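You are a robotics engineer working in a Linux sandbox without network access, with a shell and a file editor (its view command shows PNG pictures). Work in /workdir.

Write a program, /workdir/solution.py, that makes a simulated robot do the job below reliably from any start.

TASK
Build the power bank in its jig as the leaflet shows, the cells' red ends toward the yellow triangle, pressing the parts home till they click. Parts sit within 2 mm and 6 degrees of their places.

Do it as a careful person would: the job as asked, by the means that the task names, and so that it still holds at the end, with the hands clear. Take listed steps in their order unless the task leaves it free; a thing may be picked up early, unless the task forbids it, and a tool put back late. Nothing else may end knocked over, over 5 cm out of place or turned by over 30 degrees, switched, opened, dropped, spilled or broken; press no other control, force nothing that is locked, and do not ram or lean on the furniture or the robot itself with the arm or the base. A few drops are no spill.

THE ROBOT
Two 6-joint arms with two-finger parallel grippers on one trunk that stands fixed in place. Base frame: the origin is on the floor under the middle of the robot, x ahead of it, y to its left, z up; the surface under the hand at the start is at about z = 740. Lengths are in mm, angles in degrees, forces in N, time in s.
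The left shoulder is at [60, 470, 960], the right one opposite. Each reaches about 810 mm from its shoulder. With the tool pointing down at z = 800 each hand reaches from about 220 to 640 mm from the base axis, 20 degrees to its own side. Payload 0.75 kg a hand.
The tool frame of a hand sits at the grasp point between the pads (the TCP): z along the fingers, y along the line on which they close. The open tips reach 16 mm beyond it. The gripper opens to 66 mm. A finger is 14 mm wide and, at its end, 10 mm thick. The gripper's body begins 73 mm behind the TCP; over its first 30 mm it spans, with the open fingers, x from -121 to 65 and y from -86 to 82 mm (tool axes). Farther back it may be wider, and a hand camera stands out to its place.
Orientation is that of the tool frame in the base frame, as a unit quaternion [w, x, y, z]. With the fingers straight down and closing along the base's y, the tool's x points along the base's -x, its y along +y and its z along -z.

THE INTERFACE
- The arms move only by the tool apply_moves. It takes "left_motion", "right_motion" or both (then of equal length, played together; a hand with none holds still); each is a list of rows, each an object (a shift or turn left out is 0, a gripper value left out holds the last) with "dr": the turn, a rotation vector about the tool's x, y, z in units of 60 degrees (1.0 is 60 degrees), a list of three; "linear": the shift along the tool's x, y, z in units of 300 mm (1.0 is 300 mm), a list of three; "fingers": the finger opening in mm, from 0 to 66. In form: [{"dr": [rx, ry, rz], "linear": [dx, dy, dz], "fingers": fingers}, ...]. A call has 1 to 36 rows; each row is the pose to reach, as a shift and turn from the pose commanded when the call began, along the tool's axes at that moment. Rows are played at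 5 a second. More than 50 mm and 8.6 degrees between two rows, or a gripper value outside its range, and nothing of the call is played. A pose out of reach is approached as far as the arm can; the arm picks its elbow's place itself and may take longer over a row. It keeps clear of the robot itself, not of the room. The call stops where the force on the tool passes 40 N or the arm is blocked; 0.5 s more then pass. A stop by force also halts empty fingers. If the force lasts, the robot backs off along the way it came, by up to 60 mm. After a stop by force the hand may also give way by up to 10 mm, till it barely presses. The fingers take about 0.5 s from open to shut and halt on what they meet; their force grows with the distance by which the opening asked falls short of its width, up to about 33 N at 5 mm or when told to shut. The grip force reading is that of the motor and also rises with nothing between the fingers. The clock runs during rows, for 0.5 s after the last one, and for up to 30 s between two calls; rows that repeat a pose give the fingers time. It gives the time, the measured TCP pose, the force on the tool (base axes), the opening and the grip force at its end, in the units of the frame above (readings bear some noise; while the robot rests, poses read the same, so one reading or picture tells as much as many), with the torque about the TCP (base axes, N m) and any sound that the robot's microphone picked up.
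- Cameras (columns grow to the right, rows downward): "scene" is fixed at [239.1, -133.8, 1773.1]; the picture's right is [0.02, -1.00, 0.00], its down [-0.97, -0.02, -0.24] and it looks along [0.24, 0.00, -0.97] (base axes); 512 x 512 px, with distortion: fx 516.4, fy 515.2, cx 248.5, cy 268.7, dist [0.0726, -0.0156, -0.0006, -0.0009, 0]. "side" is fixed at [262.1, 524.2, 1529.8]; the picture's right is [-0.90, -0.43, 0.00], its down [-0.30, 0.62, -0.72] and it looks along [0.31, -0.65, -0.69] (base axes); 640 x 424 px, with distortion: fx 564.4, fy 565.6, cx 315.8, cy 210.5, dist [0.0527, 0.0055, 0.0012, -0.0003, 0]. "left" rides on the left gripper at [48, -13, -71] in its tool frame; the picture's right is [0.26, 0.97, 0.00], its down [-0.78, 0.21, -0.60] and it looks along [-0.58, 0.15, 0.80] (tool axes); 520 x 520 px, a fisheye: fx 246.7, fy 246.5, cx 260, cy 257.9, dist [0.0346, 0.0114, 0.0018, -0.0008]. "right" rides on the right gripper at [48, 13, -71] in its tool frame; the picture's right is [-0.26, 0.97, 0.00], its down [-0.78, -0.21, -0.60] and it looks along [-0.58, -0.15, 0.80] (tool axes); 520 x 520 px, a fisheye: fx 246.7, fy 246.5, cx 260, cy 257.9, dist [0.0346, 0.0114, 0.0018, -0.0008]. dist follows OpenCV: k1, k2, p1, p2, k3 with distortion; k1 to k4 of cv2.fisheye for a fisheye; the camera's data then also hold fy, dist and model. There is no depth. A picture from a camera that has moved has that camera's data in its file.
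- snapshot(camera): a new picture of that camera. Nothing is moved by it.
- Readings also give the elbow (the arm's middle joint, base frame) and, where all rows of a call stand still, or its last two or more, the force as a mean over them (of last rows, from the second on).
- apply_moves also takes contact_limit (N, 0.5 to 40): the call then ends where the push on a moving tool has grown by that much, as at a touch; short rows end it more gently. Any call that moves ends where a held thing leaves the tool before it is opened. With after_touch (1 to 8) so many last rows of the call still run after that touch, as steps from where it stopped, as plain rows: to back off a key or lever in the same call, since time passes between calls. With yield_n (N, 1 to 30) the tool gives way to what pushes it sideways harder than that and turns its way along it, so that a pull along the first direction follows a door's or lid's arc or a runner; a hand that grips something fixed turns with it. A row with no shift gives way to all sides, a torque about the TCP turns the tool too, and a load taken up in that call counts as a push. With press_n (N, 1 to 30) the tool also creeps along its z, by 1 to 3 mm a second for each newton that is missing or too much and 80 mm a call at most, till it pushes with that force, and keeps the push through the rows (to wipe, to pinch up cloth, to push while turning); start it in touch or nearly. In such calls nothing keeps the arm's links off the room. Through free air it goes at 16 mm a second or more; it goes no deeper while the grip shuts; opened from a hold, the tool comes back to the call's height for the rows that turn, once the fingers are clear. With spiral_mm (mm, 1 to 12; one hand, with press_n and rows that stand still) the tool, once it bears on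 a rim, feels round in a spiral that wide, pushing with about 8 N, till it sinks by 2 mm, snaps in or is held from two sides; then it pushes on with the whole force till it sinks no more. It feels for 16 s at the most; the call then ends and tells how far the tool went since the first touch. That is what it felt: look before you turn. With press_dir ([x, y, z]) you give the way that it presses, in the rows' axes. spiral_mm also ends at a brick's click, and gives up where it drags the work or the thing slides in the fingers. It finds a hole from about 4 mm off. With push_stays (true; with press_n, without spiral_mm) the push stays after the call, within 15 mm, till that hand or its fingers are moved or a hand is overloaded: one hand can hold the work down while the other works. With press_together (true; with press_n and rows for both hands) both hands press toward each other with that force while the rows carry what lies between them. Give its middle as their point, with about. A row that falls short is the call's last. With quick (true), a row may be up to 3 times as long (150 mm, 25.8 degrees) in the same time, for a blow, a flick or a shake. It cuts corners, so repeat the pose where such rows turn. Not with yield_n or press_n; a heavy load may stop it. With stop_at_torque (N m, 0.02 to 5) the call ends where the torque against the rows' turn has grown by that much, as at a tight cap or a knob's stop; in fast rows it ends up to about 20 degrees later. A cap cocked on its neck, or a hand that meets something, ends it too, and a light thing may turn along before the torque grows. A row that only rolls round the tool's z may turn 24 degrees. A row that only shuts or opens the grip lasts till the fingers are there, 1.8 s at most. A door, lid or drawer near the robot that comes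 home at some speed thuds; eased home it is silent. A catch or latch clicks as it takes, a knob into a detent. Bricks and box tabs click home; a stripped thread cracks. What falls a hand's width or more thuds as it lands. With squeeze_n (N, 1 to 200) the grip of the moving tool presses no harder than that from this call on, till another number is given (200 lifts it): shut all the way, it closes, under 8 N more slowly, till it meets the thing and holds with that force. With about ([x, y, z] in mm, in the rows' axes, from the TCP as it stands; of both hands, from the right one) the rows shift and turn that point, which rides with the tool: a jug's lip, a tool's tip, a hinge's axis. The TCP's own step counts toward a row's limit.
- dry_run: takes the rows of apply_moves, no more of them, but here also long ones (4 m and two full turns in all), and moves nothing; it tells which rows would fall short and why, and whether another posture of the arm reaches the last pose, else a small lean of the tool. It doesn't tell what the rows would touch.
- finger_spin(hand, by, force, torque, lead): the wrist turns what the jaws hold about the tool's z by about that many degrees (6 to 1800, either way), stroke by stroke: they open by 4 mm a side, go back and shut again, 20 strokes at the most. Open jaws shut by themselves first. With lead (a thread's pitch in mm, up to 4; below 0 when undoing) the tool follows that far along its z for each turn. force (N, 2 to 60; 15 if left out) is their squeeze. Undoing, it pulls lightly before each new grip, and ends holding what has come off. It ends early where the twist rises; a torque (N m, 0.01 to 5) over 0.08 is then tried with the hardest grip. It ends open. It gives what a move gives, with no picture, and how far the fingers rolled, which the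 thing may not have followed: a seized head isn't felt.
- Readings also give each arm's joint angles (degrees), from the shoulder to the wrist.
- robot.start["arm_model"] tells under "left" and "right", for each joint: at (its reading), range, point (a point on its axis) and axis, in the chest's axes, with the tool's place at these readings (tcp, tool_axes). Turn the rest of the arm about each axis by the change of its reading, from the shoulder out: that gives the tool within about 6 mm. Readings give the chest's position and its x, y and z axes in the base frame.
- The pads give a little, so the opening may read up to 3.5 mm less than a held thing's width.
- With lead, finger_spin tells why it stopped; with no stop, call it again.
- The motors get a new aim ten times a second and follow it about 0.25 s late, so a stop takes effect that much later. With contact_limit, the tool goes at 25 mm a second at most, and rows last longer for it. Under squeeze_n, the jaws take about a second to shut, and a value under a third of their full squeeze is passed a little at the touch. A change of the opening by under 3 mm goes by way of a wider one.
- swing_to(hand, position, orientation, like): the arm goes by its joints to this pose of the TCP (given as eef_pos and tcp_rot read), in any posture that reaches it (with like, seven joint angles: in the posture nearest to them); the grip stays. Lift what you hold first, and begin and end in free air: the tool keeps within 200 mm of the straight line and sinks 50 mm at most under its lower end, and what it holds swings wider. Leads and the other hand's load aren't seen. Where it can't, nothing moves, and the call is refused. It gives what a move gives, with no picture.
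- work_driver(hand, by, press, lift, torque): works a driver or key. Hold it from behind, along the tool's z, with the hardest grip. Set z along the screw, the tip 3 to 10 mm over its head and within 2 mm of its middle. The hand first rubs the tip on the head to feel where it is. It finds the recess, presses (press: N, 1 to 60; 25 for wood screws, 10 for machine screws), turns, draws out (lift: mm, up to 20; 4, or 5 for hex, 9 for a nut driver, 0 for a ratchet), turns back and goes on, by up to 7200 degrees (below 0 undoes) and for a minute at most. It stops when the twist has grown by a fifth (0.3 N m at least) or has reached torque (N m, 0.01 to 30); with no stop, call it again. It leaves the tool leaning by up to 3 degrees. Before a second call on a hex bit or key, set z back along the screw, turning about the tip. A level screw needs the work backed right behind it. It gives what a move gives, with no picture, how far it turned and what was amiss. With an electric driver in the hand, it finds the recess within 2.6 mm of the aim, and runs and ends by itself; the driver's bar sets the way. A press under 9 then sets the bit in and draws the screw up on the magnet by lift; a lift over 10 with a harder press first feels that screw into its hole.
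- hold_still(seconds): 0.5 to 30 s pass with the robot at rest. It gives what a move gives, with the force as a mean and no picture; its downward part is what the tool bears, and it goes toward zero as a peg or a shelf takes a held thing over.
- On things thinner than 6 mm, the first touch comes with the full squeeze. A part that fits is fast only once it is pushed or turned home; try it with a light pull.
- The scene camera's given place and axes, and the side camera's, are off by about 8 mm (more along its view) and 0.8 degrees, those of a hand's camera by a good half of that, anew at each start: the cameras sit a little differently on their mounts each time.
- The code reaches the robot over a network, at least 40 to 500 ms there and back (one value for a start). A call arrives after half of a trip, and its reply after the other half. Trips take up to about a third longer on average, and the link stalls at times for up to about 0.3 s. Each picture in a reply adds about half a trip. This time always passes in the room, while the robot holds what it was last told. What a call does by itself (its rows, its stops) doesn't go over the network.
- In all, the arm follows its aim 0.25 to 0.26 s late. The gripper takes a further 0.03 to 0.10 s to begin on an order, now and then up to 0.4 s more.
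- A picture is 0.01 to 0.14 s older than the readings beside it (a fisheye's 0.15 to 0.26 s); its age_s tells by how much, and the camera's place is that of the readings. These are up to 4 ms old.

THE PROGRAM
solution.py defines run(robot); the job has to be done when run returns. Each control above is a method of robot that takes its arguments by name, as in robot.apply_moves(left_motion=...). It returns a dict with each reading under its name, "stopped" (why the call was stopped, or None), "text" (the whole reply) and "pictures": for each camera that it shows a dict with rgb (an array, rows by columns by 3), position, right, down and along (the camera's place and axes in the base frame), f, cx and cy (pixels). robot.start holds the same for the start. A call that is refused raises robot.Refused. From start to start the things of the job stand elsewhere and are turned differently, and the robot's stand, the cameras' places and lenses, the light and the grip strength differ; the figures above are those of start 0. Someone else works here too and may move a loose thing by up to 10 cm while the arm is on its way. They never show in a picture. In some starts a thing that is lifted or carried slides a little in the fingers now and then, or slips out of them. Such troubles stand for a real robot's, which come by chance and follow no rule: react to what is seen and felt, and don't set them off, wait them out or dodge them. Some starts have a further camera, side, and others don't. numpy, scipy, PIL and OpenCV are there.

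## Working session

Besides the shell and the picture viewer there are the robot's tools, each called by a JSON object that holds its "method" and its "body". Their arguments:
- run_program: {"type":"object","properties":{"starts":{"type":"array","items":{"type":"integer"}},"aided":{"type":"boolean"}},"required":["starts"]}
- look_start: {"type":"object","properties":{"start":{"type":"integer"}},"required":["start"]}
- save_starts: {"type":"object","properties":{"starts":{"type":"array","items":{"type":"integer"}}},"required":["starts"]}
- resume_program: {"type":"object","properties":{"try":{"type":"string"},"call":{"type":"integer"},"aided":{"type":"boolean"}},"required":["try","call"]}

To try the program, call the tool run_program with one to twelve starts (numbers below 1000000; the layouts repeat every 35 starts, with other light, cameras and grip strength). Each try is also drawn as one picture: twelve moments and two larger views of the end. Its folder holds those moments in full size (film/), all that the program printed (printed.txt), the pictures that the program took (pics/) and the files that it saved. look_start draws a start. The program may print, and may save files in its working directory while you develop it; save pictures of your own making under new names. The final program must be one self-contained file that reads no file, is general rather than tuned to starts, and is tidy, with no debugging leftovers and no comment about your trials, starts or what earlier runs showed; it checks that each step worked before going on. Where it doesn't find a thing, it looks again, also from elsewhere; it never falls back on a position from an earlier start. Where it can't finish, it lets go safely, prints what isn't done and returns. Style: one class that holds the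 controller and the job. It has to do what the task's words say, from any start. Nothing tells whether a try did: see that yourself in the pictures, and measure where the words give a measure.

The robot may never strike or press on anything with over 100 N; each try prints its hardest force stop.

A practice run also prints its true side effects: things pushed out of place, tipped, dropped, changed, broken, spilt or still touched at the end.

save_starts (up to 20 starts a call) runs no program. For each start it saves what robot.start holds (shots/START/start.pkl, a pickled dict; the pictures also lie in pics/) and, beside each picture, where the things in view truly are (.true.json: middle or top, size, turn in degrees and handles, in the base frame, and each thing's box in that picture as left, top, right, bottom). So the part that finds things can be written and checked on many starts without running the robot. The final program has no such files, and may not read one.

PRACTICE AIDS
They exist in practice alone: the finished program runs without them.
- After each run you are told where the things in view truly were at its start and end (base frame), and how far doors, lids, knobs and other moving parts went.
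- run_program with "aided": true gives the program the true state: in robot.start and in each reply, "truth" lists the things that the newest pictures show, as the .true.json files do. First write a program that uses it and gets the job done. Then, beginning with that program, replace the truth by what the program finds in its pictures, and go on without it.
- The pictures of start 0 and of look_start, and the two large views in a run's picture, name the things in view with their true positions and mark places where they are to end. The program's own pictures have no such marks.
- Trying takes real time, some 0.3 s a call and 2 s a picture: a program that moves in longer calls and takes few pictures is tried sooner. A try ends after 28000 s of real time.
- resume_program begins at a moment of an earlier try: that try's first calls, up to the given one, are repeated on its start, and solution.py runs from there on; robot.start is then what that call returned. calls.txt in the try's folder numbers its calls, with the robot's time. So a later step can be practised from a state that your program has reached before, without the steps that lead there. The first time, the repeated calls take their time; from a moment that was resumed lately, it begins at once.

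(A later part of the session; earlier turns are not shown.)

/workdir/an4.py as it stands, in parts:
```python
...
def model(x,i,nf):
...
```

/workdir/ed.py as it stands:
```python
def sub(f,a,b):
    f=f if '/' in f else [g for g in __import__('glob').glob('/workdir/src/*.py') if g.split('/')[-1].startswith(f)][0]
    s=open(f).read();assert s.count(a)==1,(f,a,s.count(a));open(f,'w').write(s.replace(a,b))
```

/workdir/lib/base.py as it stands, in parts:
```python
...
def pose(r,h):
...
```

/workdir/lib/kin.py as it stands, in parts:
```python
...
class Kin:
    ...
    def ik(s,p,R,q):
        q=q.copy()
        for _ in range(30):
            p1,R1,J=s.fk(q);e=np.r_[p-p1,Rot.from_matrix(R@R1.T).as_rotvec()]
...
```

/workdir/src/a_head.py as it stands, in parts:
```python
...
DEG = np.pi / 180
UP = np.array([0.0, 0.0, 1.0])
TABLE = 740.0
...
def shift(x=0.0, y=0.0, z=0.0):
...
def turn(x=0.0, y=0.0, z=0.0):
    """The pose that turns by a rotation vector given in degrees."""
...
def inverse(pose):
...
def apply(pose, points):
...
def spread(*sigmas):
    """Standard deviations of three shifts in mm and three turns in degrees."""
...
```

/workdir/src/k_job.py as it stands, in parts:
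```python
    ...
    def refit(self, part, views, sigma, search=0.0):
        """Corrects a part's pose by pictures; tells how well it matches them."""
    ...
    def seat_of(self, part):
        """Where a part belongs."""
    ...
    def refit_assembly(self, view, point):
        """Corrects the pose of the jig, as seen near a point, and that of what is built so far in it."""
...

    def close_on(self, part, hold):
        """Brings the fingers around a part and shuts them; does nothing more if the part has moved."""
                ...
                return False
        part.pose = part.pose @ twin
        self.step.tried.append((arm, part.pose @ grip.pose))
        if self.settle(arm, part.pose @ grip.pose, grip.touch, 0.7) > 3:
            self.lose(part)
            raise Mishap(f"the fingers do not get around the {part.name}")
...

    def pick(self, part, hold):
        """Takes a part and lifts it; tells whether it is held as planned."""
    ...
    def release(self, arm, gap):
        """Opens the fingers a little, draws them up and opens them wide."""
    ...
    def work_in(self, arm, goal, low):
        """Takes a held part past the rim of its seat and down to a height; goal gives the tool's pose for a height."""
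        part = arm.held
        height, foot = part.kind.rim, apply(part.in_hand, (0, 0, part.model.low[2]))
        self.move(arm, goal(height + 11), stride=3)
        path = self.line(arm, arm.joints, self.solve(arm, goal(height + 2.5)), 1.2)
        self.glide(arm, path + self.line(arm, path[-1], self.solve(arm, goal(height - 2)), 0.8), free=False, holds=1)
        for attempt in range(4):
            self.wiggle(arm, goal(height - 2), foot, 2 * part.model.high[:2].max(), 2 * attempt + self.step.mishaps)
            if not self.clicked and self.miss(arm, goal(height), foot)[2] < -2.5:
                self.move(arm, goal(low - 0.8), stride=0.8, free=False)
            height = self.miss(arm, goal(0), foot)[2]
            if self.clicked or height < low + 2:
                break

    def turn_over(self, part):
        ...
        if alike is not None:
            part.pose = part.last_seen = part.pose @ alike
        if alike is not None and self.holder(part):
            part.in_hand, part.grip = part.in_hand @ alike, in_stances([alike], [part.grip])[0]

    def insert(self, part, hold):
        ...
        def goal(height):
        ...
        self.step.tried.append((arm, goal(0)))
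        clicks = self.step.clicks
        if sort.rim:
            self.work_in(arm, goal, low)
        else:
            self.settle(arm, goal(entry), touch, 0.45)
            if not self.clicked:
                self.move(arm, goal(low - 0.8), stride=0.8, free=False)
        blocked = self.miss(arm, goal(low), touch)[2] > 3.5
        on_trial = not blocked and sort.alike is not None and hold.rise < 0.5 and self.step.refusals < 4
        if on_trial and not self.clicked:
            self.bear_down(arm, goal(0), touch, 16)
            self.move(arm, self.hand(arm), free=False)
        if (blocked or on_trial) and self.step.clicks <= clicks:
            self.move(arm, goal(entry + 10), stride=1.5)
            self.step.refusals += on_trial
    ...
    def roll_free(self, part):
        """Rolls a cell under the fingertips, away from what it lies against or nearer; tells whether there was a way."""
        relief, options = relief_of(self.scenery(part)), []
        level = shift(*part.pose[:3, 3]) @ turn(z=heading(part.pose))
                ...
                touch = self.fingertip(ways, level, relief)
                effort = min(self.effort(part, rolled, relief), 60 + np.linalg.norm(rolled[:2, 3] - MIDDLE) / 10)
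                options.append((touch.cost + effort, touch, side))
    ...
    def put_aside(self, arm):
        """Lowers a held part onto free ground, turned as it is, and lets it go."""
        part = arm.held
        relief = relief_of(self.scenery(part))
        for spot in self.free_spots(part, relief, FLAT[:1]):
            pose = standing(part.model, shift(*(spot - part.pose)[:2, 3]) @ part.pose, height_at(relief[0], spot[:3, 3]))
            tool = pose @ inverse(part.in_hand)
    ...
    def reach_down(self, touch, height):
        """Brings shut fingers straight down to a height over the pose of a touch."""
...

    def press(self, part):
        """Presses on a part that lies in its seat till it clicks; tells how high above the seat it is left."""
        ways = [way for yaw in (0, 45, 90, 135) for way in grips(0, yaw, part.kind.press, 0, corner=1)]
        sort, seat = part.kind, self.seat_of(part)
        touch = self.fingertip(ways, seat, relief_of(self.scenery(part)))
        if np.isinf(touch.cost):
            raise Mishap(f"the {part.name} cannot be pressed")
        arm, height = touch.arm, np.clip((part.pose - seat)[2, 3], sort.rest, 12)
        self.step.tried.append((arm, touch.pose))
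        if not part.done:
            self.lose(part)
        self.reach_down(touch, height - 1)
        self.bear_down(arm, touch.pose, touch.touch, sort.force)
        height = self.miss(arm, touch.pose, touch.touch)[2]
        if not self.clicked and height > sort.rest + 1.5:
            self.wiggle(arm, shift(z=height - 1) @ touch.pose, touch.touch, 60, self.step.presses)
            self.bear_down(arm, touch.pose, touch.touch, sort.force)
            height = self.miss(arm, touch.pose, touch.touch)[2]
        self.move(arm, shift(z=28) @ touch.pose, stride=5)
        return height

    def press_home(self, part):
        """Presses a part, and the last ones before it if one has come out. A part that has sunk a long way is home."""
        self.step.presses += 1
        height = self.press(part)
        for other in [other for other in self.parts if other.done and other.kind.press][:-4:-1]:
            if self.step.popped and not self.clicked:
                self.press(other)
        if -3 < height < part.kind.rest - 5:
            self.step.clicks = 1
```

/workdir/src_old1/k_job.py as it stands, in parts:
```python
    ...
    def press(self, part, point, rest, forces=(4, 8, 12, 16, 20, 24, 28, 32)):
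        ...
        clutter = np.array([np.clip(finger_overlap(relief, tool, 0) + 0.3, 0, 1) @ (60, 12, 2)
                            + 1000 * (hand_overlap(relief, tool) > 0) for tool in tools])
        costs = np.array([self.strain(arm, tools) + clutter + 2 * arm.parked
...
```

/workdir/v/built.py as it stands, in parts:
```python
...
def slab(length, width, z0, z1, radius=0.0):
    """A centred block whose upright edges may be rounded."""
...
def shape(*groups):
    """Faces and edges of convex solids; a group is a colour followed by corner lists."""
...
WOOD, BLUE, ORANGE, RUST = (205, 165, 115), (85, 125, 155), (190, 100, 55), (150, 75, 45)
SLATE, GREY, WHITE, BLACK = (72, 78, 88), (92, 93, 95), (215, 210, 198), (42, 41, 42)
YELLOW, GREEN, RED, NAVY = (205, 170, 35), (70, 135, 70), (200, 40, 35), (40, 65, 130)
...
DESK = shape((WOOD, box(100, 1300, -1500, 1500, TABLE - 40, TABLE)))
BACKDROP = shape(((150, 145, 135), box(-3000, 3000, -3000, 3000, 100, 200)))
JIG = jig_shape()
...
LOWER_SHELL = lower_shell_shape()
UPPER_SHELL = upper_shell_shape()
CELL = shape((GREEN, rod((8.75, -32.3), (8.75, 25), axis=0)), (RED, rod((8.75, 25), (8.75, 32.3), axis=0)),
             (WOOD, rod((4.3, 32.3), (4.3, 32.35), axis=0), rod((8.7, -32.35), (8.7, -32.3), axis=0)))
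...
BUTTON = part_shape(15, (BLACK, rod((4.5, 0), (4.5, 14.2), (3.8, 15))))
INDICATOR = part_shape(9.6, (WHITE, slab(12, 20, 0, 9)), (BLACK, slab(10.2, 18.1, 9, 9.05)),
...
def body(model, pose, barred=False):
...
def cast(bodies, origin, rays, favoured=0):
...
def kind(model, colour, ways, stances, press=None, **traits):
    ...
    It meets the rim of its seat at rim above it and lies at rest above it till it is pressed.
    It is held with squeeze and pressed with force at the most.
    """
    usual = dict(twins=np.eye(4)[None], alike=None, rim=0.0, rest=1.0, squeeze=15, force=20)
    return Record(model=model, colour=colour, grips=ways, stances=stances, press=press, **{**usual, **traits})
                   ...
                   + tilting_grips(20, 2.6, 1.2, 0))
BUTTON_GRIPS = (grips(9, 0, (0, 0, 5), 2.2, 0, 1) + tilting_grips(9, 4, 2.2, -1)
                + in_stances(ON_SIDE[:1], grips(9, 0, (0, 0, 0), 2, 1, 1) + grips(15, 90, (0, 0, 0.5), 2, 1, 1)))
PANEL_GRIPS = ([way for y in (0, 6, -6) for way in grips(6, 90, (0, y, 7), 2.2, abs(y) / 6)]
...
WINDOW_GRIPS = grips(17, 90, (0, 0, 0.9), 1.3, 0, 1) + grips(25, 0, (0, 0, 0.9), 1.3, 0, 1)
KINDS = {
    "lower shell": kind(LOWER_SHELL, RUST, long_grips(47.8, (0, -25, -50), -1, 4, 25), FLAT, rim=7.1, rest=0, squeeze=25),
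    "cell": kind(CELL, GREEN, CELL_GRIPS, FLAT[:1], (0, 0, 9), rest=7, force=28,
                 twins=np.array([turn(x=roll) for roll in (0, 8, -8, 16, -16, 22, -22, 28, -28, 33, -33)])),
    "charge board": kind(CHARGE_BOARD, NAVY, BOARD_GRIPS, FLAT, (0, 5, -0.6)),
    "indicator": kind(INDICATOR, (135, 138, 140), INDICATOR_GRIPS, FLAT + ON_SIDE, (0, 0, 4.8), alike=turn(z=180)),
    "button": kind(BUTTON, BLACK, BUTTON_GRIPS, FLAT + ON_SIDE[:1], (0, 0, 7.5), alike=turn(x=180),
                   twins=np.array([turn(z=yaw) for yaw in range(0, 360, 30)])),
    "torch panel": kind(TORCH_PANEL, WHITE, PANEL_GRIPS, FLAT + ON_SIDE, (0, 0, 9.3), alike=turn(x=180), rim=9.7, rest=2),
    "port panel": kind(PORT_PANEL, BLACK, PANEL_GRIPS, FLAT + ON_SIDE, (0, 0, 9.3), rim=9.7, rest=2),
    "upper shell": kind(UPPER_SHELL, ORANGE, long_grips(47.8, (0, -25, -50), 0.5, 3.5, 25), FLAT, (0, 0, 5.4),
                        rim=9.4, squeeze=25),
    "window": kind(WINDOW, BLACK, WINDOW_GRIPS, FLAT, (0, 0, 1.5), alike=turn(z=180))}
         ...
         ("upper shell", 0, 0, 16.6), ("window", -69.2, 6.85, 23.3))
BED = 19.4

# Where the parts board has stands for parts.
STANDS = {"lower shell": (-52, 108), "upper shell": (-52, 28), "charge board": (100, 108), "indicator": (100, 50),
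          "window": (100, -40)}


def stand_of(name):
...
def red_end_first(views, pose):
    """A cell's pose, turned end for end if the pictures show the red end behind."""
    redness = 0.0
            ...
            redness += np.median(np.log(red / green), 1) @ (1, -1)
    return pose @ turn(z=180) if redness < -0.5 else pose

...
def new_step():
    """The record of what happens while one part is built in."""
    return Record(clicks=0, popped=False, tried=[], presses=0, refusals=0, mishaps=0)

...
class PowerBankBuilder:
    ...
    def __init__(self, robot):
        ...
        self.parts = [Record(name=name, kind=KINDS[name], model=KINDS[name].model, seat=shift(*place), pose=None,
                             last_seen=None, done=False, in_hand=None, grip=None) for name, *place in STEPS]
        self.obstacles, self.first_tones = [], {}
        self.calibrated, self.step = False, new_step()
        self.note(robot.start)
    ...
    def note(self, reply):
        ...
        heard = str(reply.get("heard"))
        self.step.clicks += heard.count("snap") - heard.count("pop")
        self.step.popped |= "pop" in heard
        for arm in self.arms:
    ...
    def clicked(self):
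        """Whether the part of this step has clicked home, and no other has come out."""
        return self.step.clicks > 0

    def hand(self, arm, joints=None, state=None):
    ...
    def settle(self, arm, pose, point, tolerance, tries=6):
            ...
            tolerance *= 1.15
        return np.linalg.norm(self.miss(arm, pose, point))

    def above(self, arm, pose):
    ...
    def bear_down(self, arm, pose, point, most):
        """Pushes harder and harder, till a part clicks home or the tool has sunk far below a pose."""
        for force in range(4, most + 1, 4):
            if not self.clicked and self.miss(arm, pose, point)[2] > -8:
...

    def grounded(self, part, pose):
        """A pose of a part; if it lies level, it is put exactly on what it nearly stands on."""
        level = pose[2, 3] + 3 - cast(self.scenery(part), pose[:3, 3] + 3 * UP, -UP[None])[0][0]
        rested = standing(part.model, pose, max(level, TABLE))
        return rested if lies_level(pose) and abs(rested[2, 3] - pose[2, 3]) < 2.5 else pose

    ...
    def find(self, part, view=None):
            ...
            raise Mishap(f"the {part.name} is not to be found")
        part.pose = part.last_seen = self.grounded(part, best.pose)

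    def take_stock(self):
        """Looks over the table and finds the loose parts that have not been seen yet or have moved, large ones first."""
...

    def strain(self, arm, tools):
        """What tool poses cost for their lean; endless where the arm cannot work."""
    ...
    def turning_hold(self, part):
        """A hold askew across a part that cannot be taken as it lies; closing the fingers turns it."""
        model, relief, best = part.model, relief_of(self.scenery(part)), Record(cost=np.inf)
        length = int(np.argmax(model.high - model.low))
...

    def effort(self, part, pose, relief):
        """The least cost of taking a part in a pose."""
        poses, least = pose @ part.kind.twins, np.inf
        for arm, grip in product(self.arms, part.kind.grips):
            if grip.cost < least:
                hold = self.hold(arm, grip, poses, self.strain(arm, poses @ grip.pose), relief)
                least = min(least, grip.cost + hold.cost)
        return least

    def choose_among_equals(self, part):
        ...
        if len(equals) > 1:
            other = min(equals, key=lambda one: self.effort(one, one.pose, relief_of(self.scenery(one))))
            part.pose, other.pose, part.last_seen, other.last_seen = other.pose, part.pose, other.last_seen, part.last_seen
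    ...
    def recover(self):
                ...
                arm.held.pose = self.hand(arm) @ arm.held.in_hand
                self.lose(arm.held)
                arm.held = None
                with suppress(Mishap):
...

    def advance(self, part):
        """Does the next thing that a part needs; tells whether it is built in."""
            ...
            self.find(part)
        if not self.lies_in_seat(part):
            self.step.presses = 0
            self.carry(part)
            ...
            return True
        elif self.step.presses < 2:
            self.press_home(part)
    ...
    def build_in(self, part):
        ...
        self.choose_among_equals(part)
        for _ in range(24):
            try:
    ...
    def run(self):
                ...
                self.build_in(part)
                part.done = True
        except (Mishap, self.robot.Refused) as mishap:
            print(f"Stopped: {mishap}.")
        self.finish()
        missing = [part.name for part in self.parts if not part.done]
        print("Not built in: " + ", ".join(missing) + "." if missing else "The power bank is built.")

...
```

```bash
cd /workdir; cp -r src src_old4
./py - <<'EOF'
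from ed import sub
# --- grips
sub('f_','''    It is held with squeeze and pressed with force at the most.
    """
    usual = dict(twins=np.eye(4)[None], alike=None, rim=0.0, rest=1.0, squeeze=15, force=20)''','''    It is held with squeeze and pressed with force at the most. A load on a delicate part
    levers the charge board out of its catch.
    """
    usual = dict(twins=np.eye(4)[None], alike=None, rim=0.0, rest=1.0, squeeze=15, force=20, delicate=False)''')
sub('f_','''BUTTON_GRIPS = (grips(9, 0, (0, 0, 5), 2.2, 0, 1) + tilting_grips(9, 4, 2.2, -1)
''','''BUTTON_GRIPS = (grips(9, 0, (0, 0, 5), 2.2, 0, 1) + grips(9, 0, (0, 0, 6), 1.7, 4, 1, (0, 12, 24))
                + tilting_grips(9, 4, 2.2, -1)
''')
sub('f_','''KINDS = {
    "lower shell": kind(LOWER_SHELL, RUST, long_grips(47.8, (0, -25, -50), -1, 4, 25), FLAT, rim=7.1, rest=0, squeeze=25),
    "cell": kind(CELL, GREEN, CELL_GRIPS, FLAT[:1], (0, 0, 9), rest=7, force=28,''','''LOWER_SHELL_GRIPS = long_grips(47.8, (0, -25, -50), -1, 4, 25) + long_grips(47.8, (0, -25, 25), 2.5, 2, 25, 4)
UPPER_SHELL_GRIPS = long_grips(47.8, (0, -20, -40), 0.5, 3.5, 11) + long_grips(47.8, (0,), 3, 2, 11, 4)
KINDS = {
    "lower shell": kind(LOWER_SHELL, RUST, LOWER_SHELL_GRIPS, FLAT, rim=7.1, rest=0, squeeze=25),
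    "cell": kind(CELL, GREEN, CELL_GRIPS, FLAT[:1], (0, 0, 9), rest=7, force=24,''')
sub('f_','''    "indicator": kind(INDICATOR, (135, 138, 140), INDICATOR_GRIPS, FLAT + ON_SIDE, (0, 0, 4.8), alike=turn(z=180)),
    "button": kind(BUTTON, BLACK, BUTTON_GRIPS, FLAT + ON_SIDE[:1], (0, 0, 7.5), alike=turn(x=180),
                   twins=''','''    "indicator": kind(INDICATOR, (135, 138, 140), INDICATOR_GRIPS, FLAT + ON_SIDE, (0, -3.5, 4.3), alike=turn(z=180),
                      force=16, delicate=True),
    "button": kind(BUTTON, BLACK, BUTTON_GRIPS, FLAT + ON_SIDE[:1], (0, 1.5, 7.5), alike=turn(x=180), force=13,
                   delicate=True, twins=''')
sub('f_','''    "upper shell": kind(UPPER_SHELL, ORANGE, long_grips(47.8, (0, -25, -50), 0.5, 3.5, 25), FLAT, (0, 0, 5.4),
                        rim=9.4, squeeze=25),''','''    "upper shell": kind(UPPER_SHELL, ORANGE, UPPER_SHELL_GRIPS, FLAT, (0, 0, 5.4), rim=9.4, squeeze=25),''')
sub('f_','''BED = 19.4
''','''BED = 19.4

# What is tried in turn when a part has popped out: a part to lift a little, so that its catch or
# that of the charge board can take again, and a part to press.
REMEDIES = ((None, "port panel"), (None, "torch panel"), ("button", "indicator"), (None, "button"),
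            ("indicator", "indicator"), ("port panel", "port panel"), ("torch panel", "torch panel"))
''')
sub('c_','''BACKDROP =''','''MAT = shape((WOOD, slab(120, 120, -10, 0)))
BACKDROP =''')
sub('g_','''"""A cell's pose, turned end for end if the pictures show the red end behind."""''','''"""A cell's pose without any roll, turned end for end if the pictures show the red end behind."""''')
sub('g_','''    return pose @ turn(z=180) if redness < -0.5 else pose''','''    pose = pose @ turn(x=-np.arctan2(pose[2, 1], pose[2, 2]) / DEG)
    return pose @ turn(z=180) if redness < -0.5 else pose''')
# --- control
sub('h_','''Record(clicks=0, popped=False, tried=[],''','''Record(clicked=False, tried=[],''')
sub('h_','''last_seen=None, done=False, in_hand=None, grip=None) for name, *place in STEPS]''','''last_seen=None, done=False, doubtful=False, in_hand=None, grip=None)
                      for name, *place in STEPS]''')
sub('h_','''        self.calibrated, self.step = False, new_step()''','''        self.calibrated, self.step, self.clicks, self.given_up = False, new_step(), 0, 0''')
sub('h_','''        self.step.clicks += heard.count("snap") - heard.count("pop")
        self.step.popped |= "pop" in heard''','''        self.clicks += heard.count("snap") - heard.count("pop")
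        self.step.clicked |= "snap" in heard''')
sub('h_','''        """Whether the part of this step has clicked home, and no other has come out."""
        return self.step.clicks > 0
''','''        return self.step.clicked

    @property
    def loose(self):
        """How many of the parts that were built in have popped out again."""
        return sum(part.done for part in self.parts if part.kind.press) - self.clicks - self.given_up
''')
sub('h_','''        for force in range(4, most + 1, 4):''','''        for force in np.linspace(0, most, 7)[1:]:''')
# --- sight
sub('i_','''    def grounded(self, part, pose):
        """A pose of a part; if it lies level, it is put exactly on what it nearly stands on."""
        level = pose[2, 3] + 3 - cast(self.scenery(part), pose[:3, 3] + 3 * UP, -UP[None])[0][0]
        rested = standing(part.model, pose, max(level, TABLE))
        return rested if lies_level(pose) and abs(rested[2, 3] - pose[2, 3]) < 2.5 else pose''','''    def grounded(self, part, pose, error=0.0):
        """A pose of a part; if it lies level, it is put exactly on what it nearly stands on, which is higher by error."""
        level = pose[2, 3] + 3 - cast(self.scenery(part), pose[:3, 3] + 3 * UP, -UP[None])[0][0]
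        rested = standing(part.model, pose, max(level, TABLE) + error)
        return rested if lies_level(pose) and abs(rested[2, 3] - pose[2, 3]) < 2.5 + abs(error) else pose''')
sub('i_','''        part.pose = part.last_seen = self.grounded(part, best.pose)
''','''        part.pose = part.last_seen = self.grounded(part, best.pose)
        part.doubtful |= part.pose[2, 2] < 0.7
''')
# --- plan
sub('j_','''    def strain(self, arm, tools):''','''    def relief_around(self, part):
        """Height maps of what is around a part: with room above delicate parts, and with the ground as high as it lies."""
        bodies = self.scenery(part) + [body(other.model, shift(z=2.3) @ other.pose) for other in self.parts
                                       if other.done and other.kind.delicate and other is not part]
        relief, points = relief_of(bodies), apply(part.pose, skin(part.model.corners, 4))
        if points[:, 2].min() < TABLE + 12 and overlap(relief[:1], points)[0] < -1.5:
            relief = relief_of(bodies + [body(MAT, shift(*part.pose[:2, 3], points[:, 2].min()))])
        return relief

    def strain(self, arm, tools):''')
sub('j_','''        relief = relief_of(self.scenery(part))
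        best = self.route(part, [], relief)''','''        relief = self.relief_around(part)
        best = self.route(part, [], relief)''')
sub('j_','''part.model, relief_of(self.scenery(part)), Record(cost=np.inf)''','''part.model, self.relief_around(part), Record(cost=np.inf)''')
sub('j_','''    def effort(self, part, pose, relief):
        """The least cost of taking a part in a pose."""
        poses, least = pose @ part.kind.twins, np.inf
        for arm, grip in product(self.arms, part.kind.grips):
            if grip.cost < least:
                hold = self.hold(arm, grip, poses, self.strain(arm, poses @ grip.pose), relief)
                least = min(least, grip.cost + hold.cost)
        return least
''','''    def easiest_hold(self, part, pose, relief):
        """The cheapest way to take a part in a pose."""
        poses, best = pose @ part.kind.twins, Record(cost=np.inf)
        for arm, grip in product(self.arms, part.kind.grips):
            if grip.cost < best.cost:
                hold = self.hold(arm, grip, poses, self.strain(arm, poses @ grip.pose), relief)
                hold.cost += grip.cost
                best = min(best, hold, key=lambda option: option.cost)
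        return best
''')
sub('j_','''self.effort(one, one.pose, relief_of(self.scenery(one))))''','''self.easiest_hold(one, one.pose, self.relief_around(one)).cost)''')
sub('j_','''                            + 1000 * (hand_overlap(relief, tool) > 0) for tool in tools])''','''                            + 1000 * (hand_overlap(relief, tool) > 0) + way.cost for tool, way in zip(tools, ways)])''')
# --- job
sub('k_','''    def close_on(self, part, hold):''','''    def ground_error(self, arm, tool):
        """Feels with the open fingers how much higher than expected the ground is under a tool pose, if there is room."""
        relief = relief_of(self.scenery())
        depths = finger_overlap(relief, tool, arm.gap)
        landed, errors = shift(z=depths[0]) @ tool, [np.inf]
        if depths[0] < -16 or np.ptp(depths) > 0.3 or hand_overlap(relief, landed) > 0 or not self.reaches(arm, shift(z=-9) @ landed):
            return 0.0
        for depth in (-1, 1.5, 4, 6.5, 9):
            self.move(arm, shift(z=-depth) @ landed, stride=1.5, free=False)
            errors.append(-finger_overlap(relief, self.hand(arm), arm.gap)[0])
            if errors[-1] + depth > 2.5 and errors[-2] - errors[-1] < 0.8:
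                return errors[-1] + 0.2 if errors[-1] < 6 else 0.0
        return 0.0

    def close_on(self, part, hold):''')
sub('k_','''        part.pose = part.pose @ twin
        self.step.tried.append((arm, part.pose @ grip.pose))
        if self.settle(arm, part.pose @ grip.pose, grip.touch, 0.7) > 3:
''','''        if lies_level(part.pose) and TIP - grip.touch[2] < 3:
            error = self.ground_error(arm, part.pose @ twin @ grip.pose)
            if abs(error) > 0.3:
                part.pose = self.grounded(part, part.pose, error)
                self.refit(part, views, spread(2, 2, 0.2, 0.2, 0.2, 1), 3)
        part.pose = part.pose @ twin
        self.step.tried.append((arm, part.pose @ grip.pose))
        miss = self.settle(arm, part.pose @ grip.pose, grip.touch, 0.7)
        if np.linalg.norm(miss) > 3 or miss[2] > max(TIP - grip.touch[2], 1.5):
''')
sub('h_','''        return np.linalg.norm(self.miss(arm, pose, point))
''','''        return self.miss(arm, pose, point)
''')
sub('k_','''        """Takes a held part past the rim of its seat and down to a height; goal gives the tool's pose for a height."""
        part = arm.held
        height, foot = part.kind.rim, apply(part.in_hand, (0, 0, part.model.low[2]))
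        self.move(arm, goal(height + 11), stride=3)
        path = self.line(arm, arm.joints, self.solve(arm, goal(height + 2.5)), 1.2)
        self.glide(arm, path + self.line(arm, path[-1], self.solve(arm, goal(height - 2)), 0.8), free=False, holds=1)
        for attempt in range(4):
            self.wiggle(arm, goal(height - 2), foot, 2 * part.model.high[:2].max(), 2 * attempt + self.step.mishaps)
            if not self.clicked and self.miss(arm, goal(height), foot)[2] < -2.5:
                self.move(arm, goal(low - 0.8), stride=0.8, free=False)
            height = self.miss(arm, goal(0), foot)[2]
            if self.clicked or height < low + 2:
                break
''','''        """Takes a held part past the rim of its seat and down to a height; tells whether it went.

        goal gives the tool's pose for a height. The upper shell is wiggled only as a last resort,
        since that levers the panels out; it is enough if one of its ends goes down.
        """
        part = arm.held
        cover, height = part.model is UPPER_SHELL, part.kind.rim
        foot = apply(part.in_hand, (0, 0, part.model.low[2]))
        self.move(arm, goal(height + 11), stride=3)
        path = self.line(arm, arm.joints, self.solve(arm, goal(height + 2.5)), 1.2)
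        path += self.line(arm, path[-1], self.solve(arm, goal(height - (4.5 if cover else 2))), 0.8)
        self.glide(arm, path, free=False, holds=1)
        for attempt in range(1 if cover else 4):
            if not cover or self.step.mishaps > 2 and self.miss(arm, goal(height), foot)[2] > -2.2:
                self.wiggle(arm, goal(height - 2), foot, 2 * part.model.high[:2].max(), 2 * attempt + self.step.mishaps)
            if not self.clicked and self.miss(arm, goal(height), foot)[2] < -2.2:
                self.move(arm, goal(low + (0.5 if cover else -0.8)), stride=0.8, free=False)
            height = self.miss(arm, goal(0), foot)[2]
            if self.clicked or height < low + 2:
                break
        return height < (part.kind.rim - 2.2 if cover else low + 3.5)
''')
sub('k_','''            part.pose = part.last_seen = part.pose @ alike
''','''            part.pose = part.last_seen = part.pose @ alike
            part.doubtful = True
''')
sub('k_','''        clicks = self.step.clicks
        if sort.rim:
            self.work_in(arm, goal, low)
        else:
            self.settle(arm, goal(entry), touch, 0.45)
            if not self.clicked:
                self.move(arm, goal(low - 0.8), stride=0.8, free=False)
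        blocked = self.miss(arm, goal(low), touch)[2] > 3.5
        on_trial = not blocked and sort.alike is not None and hold.rise < 0.5 and self.step.refusals < 4
        if on_trial and not self.clicked:
            self.bear_down(arm, goal(0), touch, 16)
            self.move(arm, self.hand(arm), free=False)
        if (blocked or on_trial) and self.step.clicks <= clicks:
''','''        if sort.rim:
            blocked = not self.work_in(arm, goal, low)
        else:
            self.settle(arm, goal(entry), touch, 0.45)
            if not self.clicked:
                self.move(arm, goal(low - 0.8), stride=0.8, free=False)
            blocked = self.miss(arm, goal(low), touch)[2] > 3.5
        on_trial = not blocked and part.doubtful and sort.alike is not None and hold.rise < 2.5 and self.step.refusals < 4
        if on_trial:
            self.bear_down(arm, goal(0), touch, min(sort.force, 16))
        if (blocked or on_trial or self.loose > 0 and part.model is UPPER_SHELL) and not self.clicked:
''')
sub('k_','''        relief, options = relief_of(self.scenery(part)), []''','''        relief, options = self.relief_around(part), []''')
sub('k_','''min(self.effort(part, rolled, relief), 60''','''min(self.easiest_hold(part, rolled, relief).cost, 60''')
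sub('k_','''        for spot in self.free_spots(part, relief, FLAT[:1]):
''','''        for spot in sorted(self.free_spots(part, relief, FLAT[:1]), key=lambda spot: spot[:3, 0] @ part.pose[:3, 0] < 0.95):
''')
import re
s=open('src/k_job.py').read()
s=s[:s.index('    def press(self, part):')]+'''    def press(self, part):
        """Presses on a part that lies in its seat till it clicks; tells how high above the seat it is left.

        A delicate part is met by the fingers' edge, on a line near the middle of the charge board.
        The upper shell is pressed at the end that stands up, if one does.
        """
        sort, seat, slope = part.kind, self.seat_of(part), part.pose[2, 0]
        point = np.add(sort.press, (55 * np.sign(slope) * (part.model is UPPER_SHELL and abs(slope) > 0.025), 0, 0))
        ways = [way for yaw in (0, 45, 90, 135) for way in grips(0, yaw, point, 0, 20 * sort.delicate, 1)]
        ways += grips(0, 90, point, 0, 0, 1, (8, 16, 24, 32)) * sort.delicate
        touch = self.fingertip(ways, seat, self.relief_around(part))
        if np.isinf(touch.cost):
            raise Mishap(f"the {part.name} cannot be pressed")
        arm, height = touch.arm, np.clip(apply(part.pose - seat, point)[2], sort.rest, 12)
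        self.step.tried.append((arm, touch.pose))
        if not part.done:
            self.lose(part)
        self.reach_down(touch, height - 1)
        if height < sort.rest + 3:
            self.bear_down(arm, touch.pose, touch.touch, sort.force)
        height = self.miss(arm, touch.pose, touch.touch)[2]
        if not self.clicked and height > sort.rest + 1.5:
            self.wiggle(arm, shift(z=height - 1) @ touch.pose, touch.touch, 60, self.step.presses)
            stuck = self.miss(arm, touch.pose, touch.touch)[2] > height - 1.5
            self.bear_down(arm, touch.pose, touch.touch, sort.force / (2 if stuck and sort.rim else 1))
            height = self.miss(arm, touch.pose, touch.touch)[2]
        self.move(arm, shift(z=28) @ touch.pose, stride=5)
        return height

    def press_home(self, part):
        """Presses a part; one that has sunk a long way is home even if no click was heard."""
        self.step.presses += 1
        if -3 < self.press(part) < part.kind.rest - 5 and not self.clicked:
            self.clicks, self.step.clicked = self.clicks + 1, True

    def lift_a_little(self, part):
        """Lifts a part by a few mm in its seat and lets it go again."""
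        hold = self.easiest_hold(part, part.pose, self.relief_around(part))
        if np.isinf(hold.cost):
            raise Mishap(f"the {part.name} cannot be taken in its seat")
        arm, touch, grip = hold.arm, hold.grip.touch, inverse(part.pose) @ hold.pose @ hold.grip.pose
        self.take_turn(arm)
        self.travel(arm, shift(z=14) @ part.pose @ grip, hold.gap)
        self.refit_assembly(self.look(arm), part.pose[:3, 3])
        self.settle(arm, part.pose @ grip, touch, 0.5)
        self.set_gap(arm, 0, squeeze_n=10)
        tool = self.hand(arm)
        for height in (2.5, 4, 5.5, 7):
            if self.miss(arm, tool, touch)[2] < 2.5:
                self.move(arm, shift(z=height) @ tool, stride=0.8, free=False)
        self.release(arm, hold.gap)

    def mend(self):
        """Makes the parts that have popped out click in again; under the upper shell, only that can be pressed."""
        step, built = self.step, {part.name: part for part in self.parts if part.done}
        for lifted, pressed in [(None, "upper shell")] if "upper shell" in built else REMEDIES * 2:
            if self.loose > 0 and pressed in built and (lifted is None or lifted in built):
                self.step = new_step()
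                try:
                    if lifted:
                        self.lift_a_little(built[lifted])
                    if not self.clicked:
                        self.press(built[pressed])
                except Mishap:
                    self.recover()
        self.step = step
        self.given_up += max(self.loose, 0)

'''
open('src/k_job.py','w').write(s)
# --- run
sub('l_','''                self.lose(arm.held)
                arm.held = None''','''                self.lose(arm.held)
                arm.held.doubtful, arm.held = arm.held.model is BUTTON, None''')
sub('l_','''        if not self.lies_in_seat(part):
            self.step.presses = 0''','''        if self.loose > 0 and self.parts[6].done:
            self.make_way(part)
        elif not self.lies_in_seat(part):
            self.step.presses = 0''')
sub('l_','''        elif self.step.presses < 2:''','''        elif self.step.presses < 3:''')
sub('l_','''    def advance(self, part):''','''    def make_way(self, part):
        """Gets the part of this step out of the way of those that have popped out, and then mends them."""
        if self.holder(part):
            self.put_aside(self.holder(part))
        elif part.model is UPPER_SHELL and self.lies_in_seat(part):
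            holds = self.plan(part)
            if not holds:
                raise Mishap(f"the {part.name} cannot be taken off")
            self.pick(part, holds[0])
        else:
            self.mend()

    def advance(self, part):''')
sub('l_','''                part.done = True
''','''                part.done = True
                if self.parts[6].done:
                    self.mend()
''')
sub('l_','''        print("Not built in: " + ", ".join(missing) + "." if missing else "The power bank is built.")''','''        missing += ["a part that has popped out of its catch"] * self.given_up
        print("Not built in: " + ", ".join(missing) + "." if missing else "The power bank is built.")''')
sub('l_','range(24)','range(30)')
EOF
grep -n "effort\|step.clicks\|popped" src/*.py | head; grep -n "def apply" -A2 src/a_head.py; cat lib/dev.py | head -40
```

```text
src/f_grips.py:181:# What is tried in turn when a part has popped out: a part to lift a little, so that its catch or
src/h_control.py:88:        """How many of the parts that were built in have popped out again."""
src/k_job.py:237:                effort = min(self.easiest_hold(part, rolled, relief).cost, 60 + np.linalg.norm(rolled[:2, 3] - MIDDLE) / 10)
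src/k_job.py:238:                options.append((touch.cost + effort, touch, side))
src/k_job.py:351:        """Makes the parts that have popped out click in again; under the upper shell, only that can be pressed."""
src/l_run.py:22:        """Gets the part of this step out of the way of those that have popped out, and then mends them."""
src/l_run.py:100:        missing += ["a part that has popped out of its catch"] * self.given_up
63:def apply(pose, points):
64-    return np.asarray(points, float) @ pose[:3, :3].T + pose[:3, 3]
65-
# development harness: builds the namespace from src/, logs calls and views
import glob,pickle,time,sys,os
SRC=''.join(open(f).read() for f in sorted(glob.glob('/workdir/src/*.py')))
exec(compile(SRC,'/workdir/v/built.py','exec'));open('/workdir/v/built.py','w').write(SRC)
np.set_printoptions(precision=2,suppress=True,linewidth=200)
def six(T):return untwist(T)*[1,1,1,1/DEG,1/DEG,1/DEG]
def draw(view,bodies,others=(),c=None,span=None,n=560,gamma=.65,dots=True):
    e=outline(view,list(bodies),list(others),1.5);px=project(view,e.points)
    if c is None and len(px): x0,y0=np.maximum(px.min(0)-12,0).astype(int);s=int(np.ptp(px,axis=0).max()+24)
    elif c is None: x0=y0=0;s=520
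    else: s=span;x0,y0=(project(view,np.array(c,float))-s/2).astype(int)
    k=n/s;im=cv2.warpAffine(np.ascontiguousarray(view.rgb[...,::-1]),np.array([[k,0,-x0*k],[0,k,-y0*k]],float),(n,n),flags=cv2.INTER_CUBIC)
    im=(255*(im/255.)**gamma).astype(np.uint8)
    for p in px if dots else []:
        u,v=np.round((p-[x0,y0])*k).astype(int)
        if 0<=u<n-1 and 0<=v<n-1:im[v:v+2,u:u+2]=(0,255,0)
    return im
class Spy:
    def __init__(s,robot):s.r=robot;s.start=robot.start;s.Refused=robot.Refused;s.n=0;s.keys=set();s.last=robot.start;s.truth=robot.start.get('truth')
    def __getattr__(s,k):
        f=getattr(s.r,k)
        def g(**kw):
            r=f(**kw);s.n+=1;s.last=r
            if r.get('truth') is not None:s.truth=r['truth']
            extra=[l for l in r.get('text','').split('\n') if l and not l.startswith(('clock','left','right','chest'))]
            new=set(r)-s.keys;s.keys|=new
            
            if extra and k!='snapshot':print('  [%d %s]'%(s.n,k),' | '.join(extra)[:400])
            return r
        return g
def true_things(robot):
    t=robot.truth;return t['things'] if isinstance(t,dict) else t
TRUE_NAME={'cell':'lithium cell','indicator':'charge indicator','button':'power button','window':'indicator window'}
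def shot_things(s):
    import json
    th={}
    for f in glob.glob(f'/workdir/shots/{s%35}/pics/*.true.json'):
        for t in json.load(open(f))['things']: th[(t['name'],tuple(t['centre']))]=t
    return list(th.values())
```

```bash
cd /workdir && ls && wc -l src/*.py lib/*.py
```

```text
__pycache__
an1.py
an2.py
an27.py
an27b.py
an29.py
an3.py
an30.py
an31.py
an32.py
an4.py
build.sh
ed.py
ev1.py
ev2.py
ev3.py
ev4.py
ev5.py
ev6.py
ev7.py
ev8.py
fm.py
fv.py
lg
lib
meas.pkl
meas.py
mk1.py
pics
plantest.py
py
runs
scratch
sfm.py
shots
sol_trace.py
sol_wig.py
solution.py
src
src_old1
src_old2
src_old3
src_old4
start0
t1.py
t2.py
t3.py
t4.py
t5.py
t6.py
t7.py
t8.py
t9.py
tab.py
tab2.py
tools_montage.py
v
    85 src/a_head.py
    58 src/b_solids.py
    86 src/c_models.py
   256 src/d_vision.py
    75 src/e_arms.py
   194 src/f_grips.py
   199 src/g_search.py
   270 src/h_control.py
   343 src/i_sight.py
   169 src/j_plan.py
   365 src/k_job.py
   105 src/l_run.py
    32 lib/base.py
    25 lib/ctl.py
    39 lib/dev.py
    28 lib/dv.py
    84 lib/exp.py
    23 lib/kin.py
    32 lib/ortho.py
    17 lib/plot.py
    49 lib/pm.py
    11 lib/rp.py
   102 lib/trace.py
     8 lib/xp.py
  2655 total
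```

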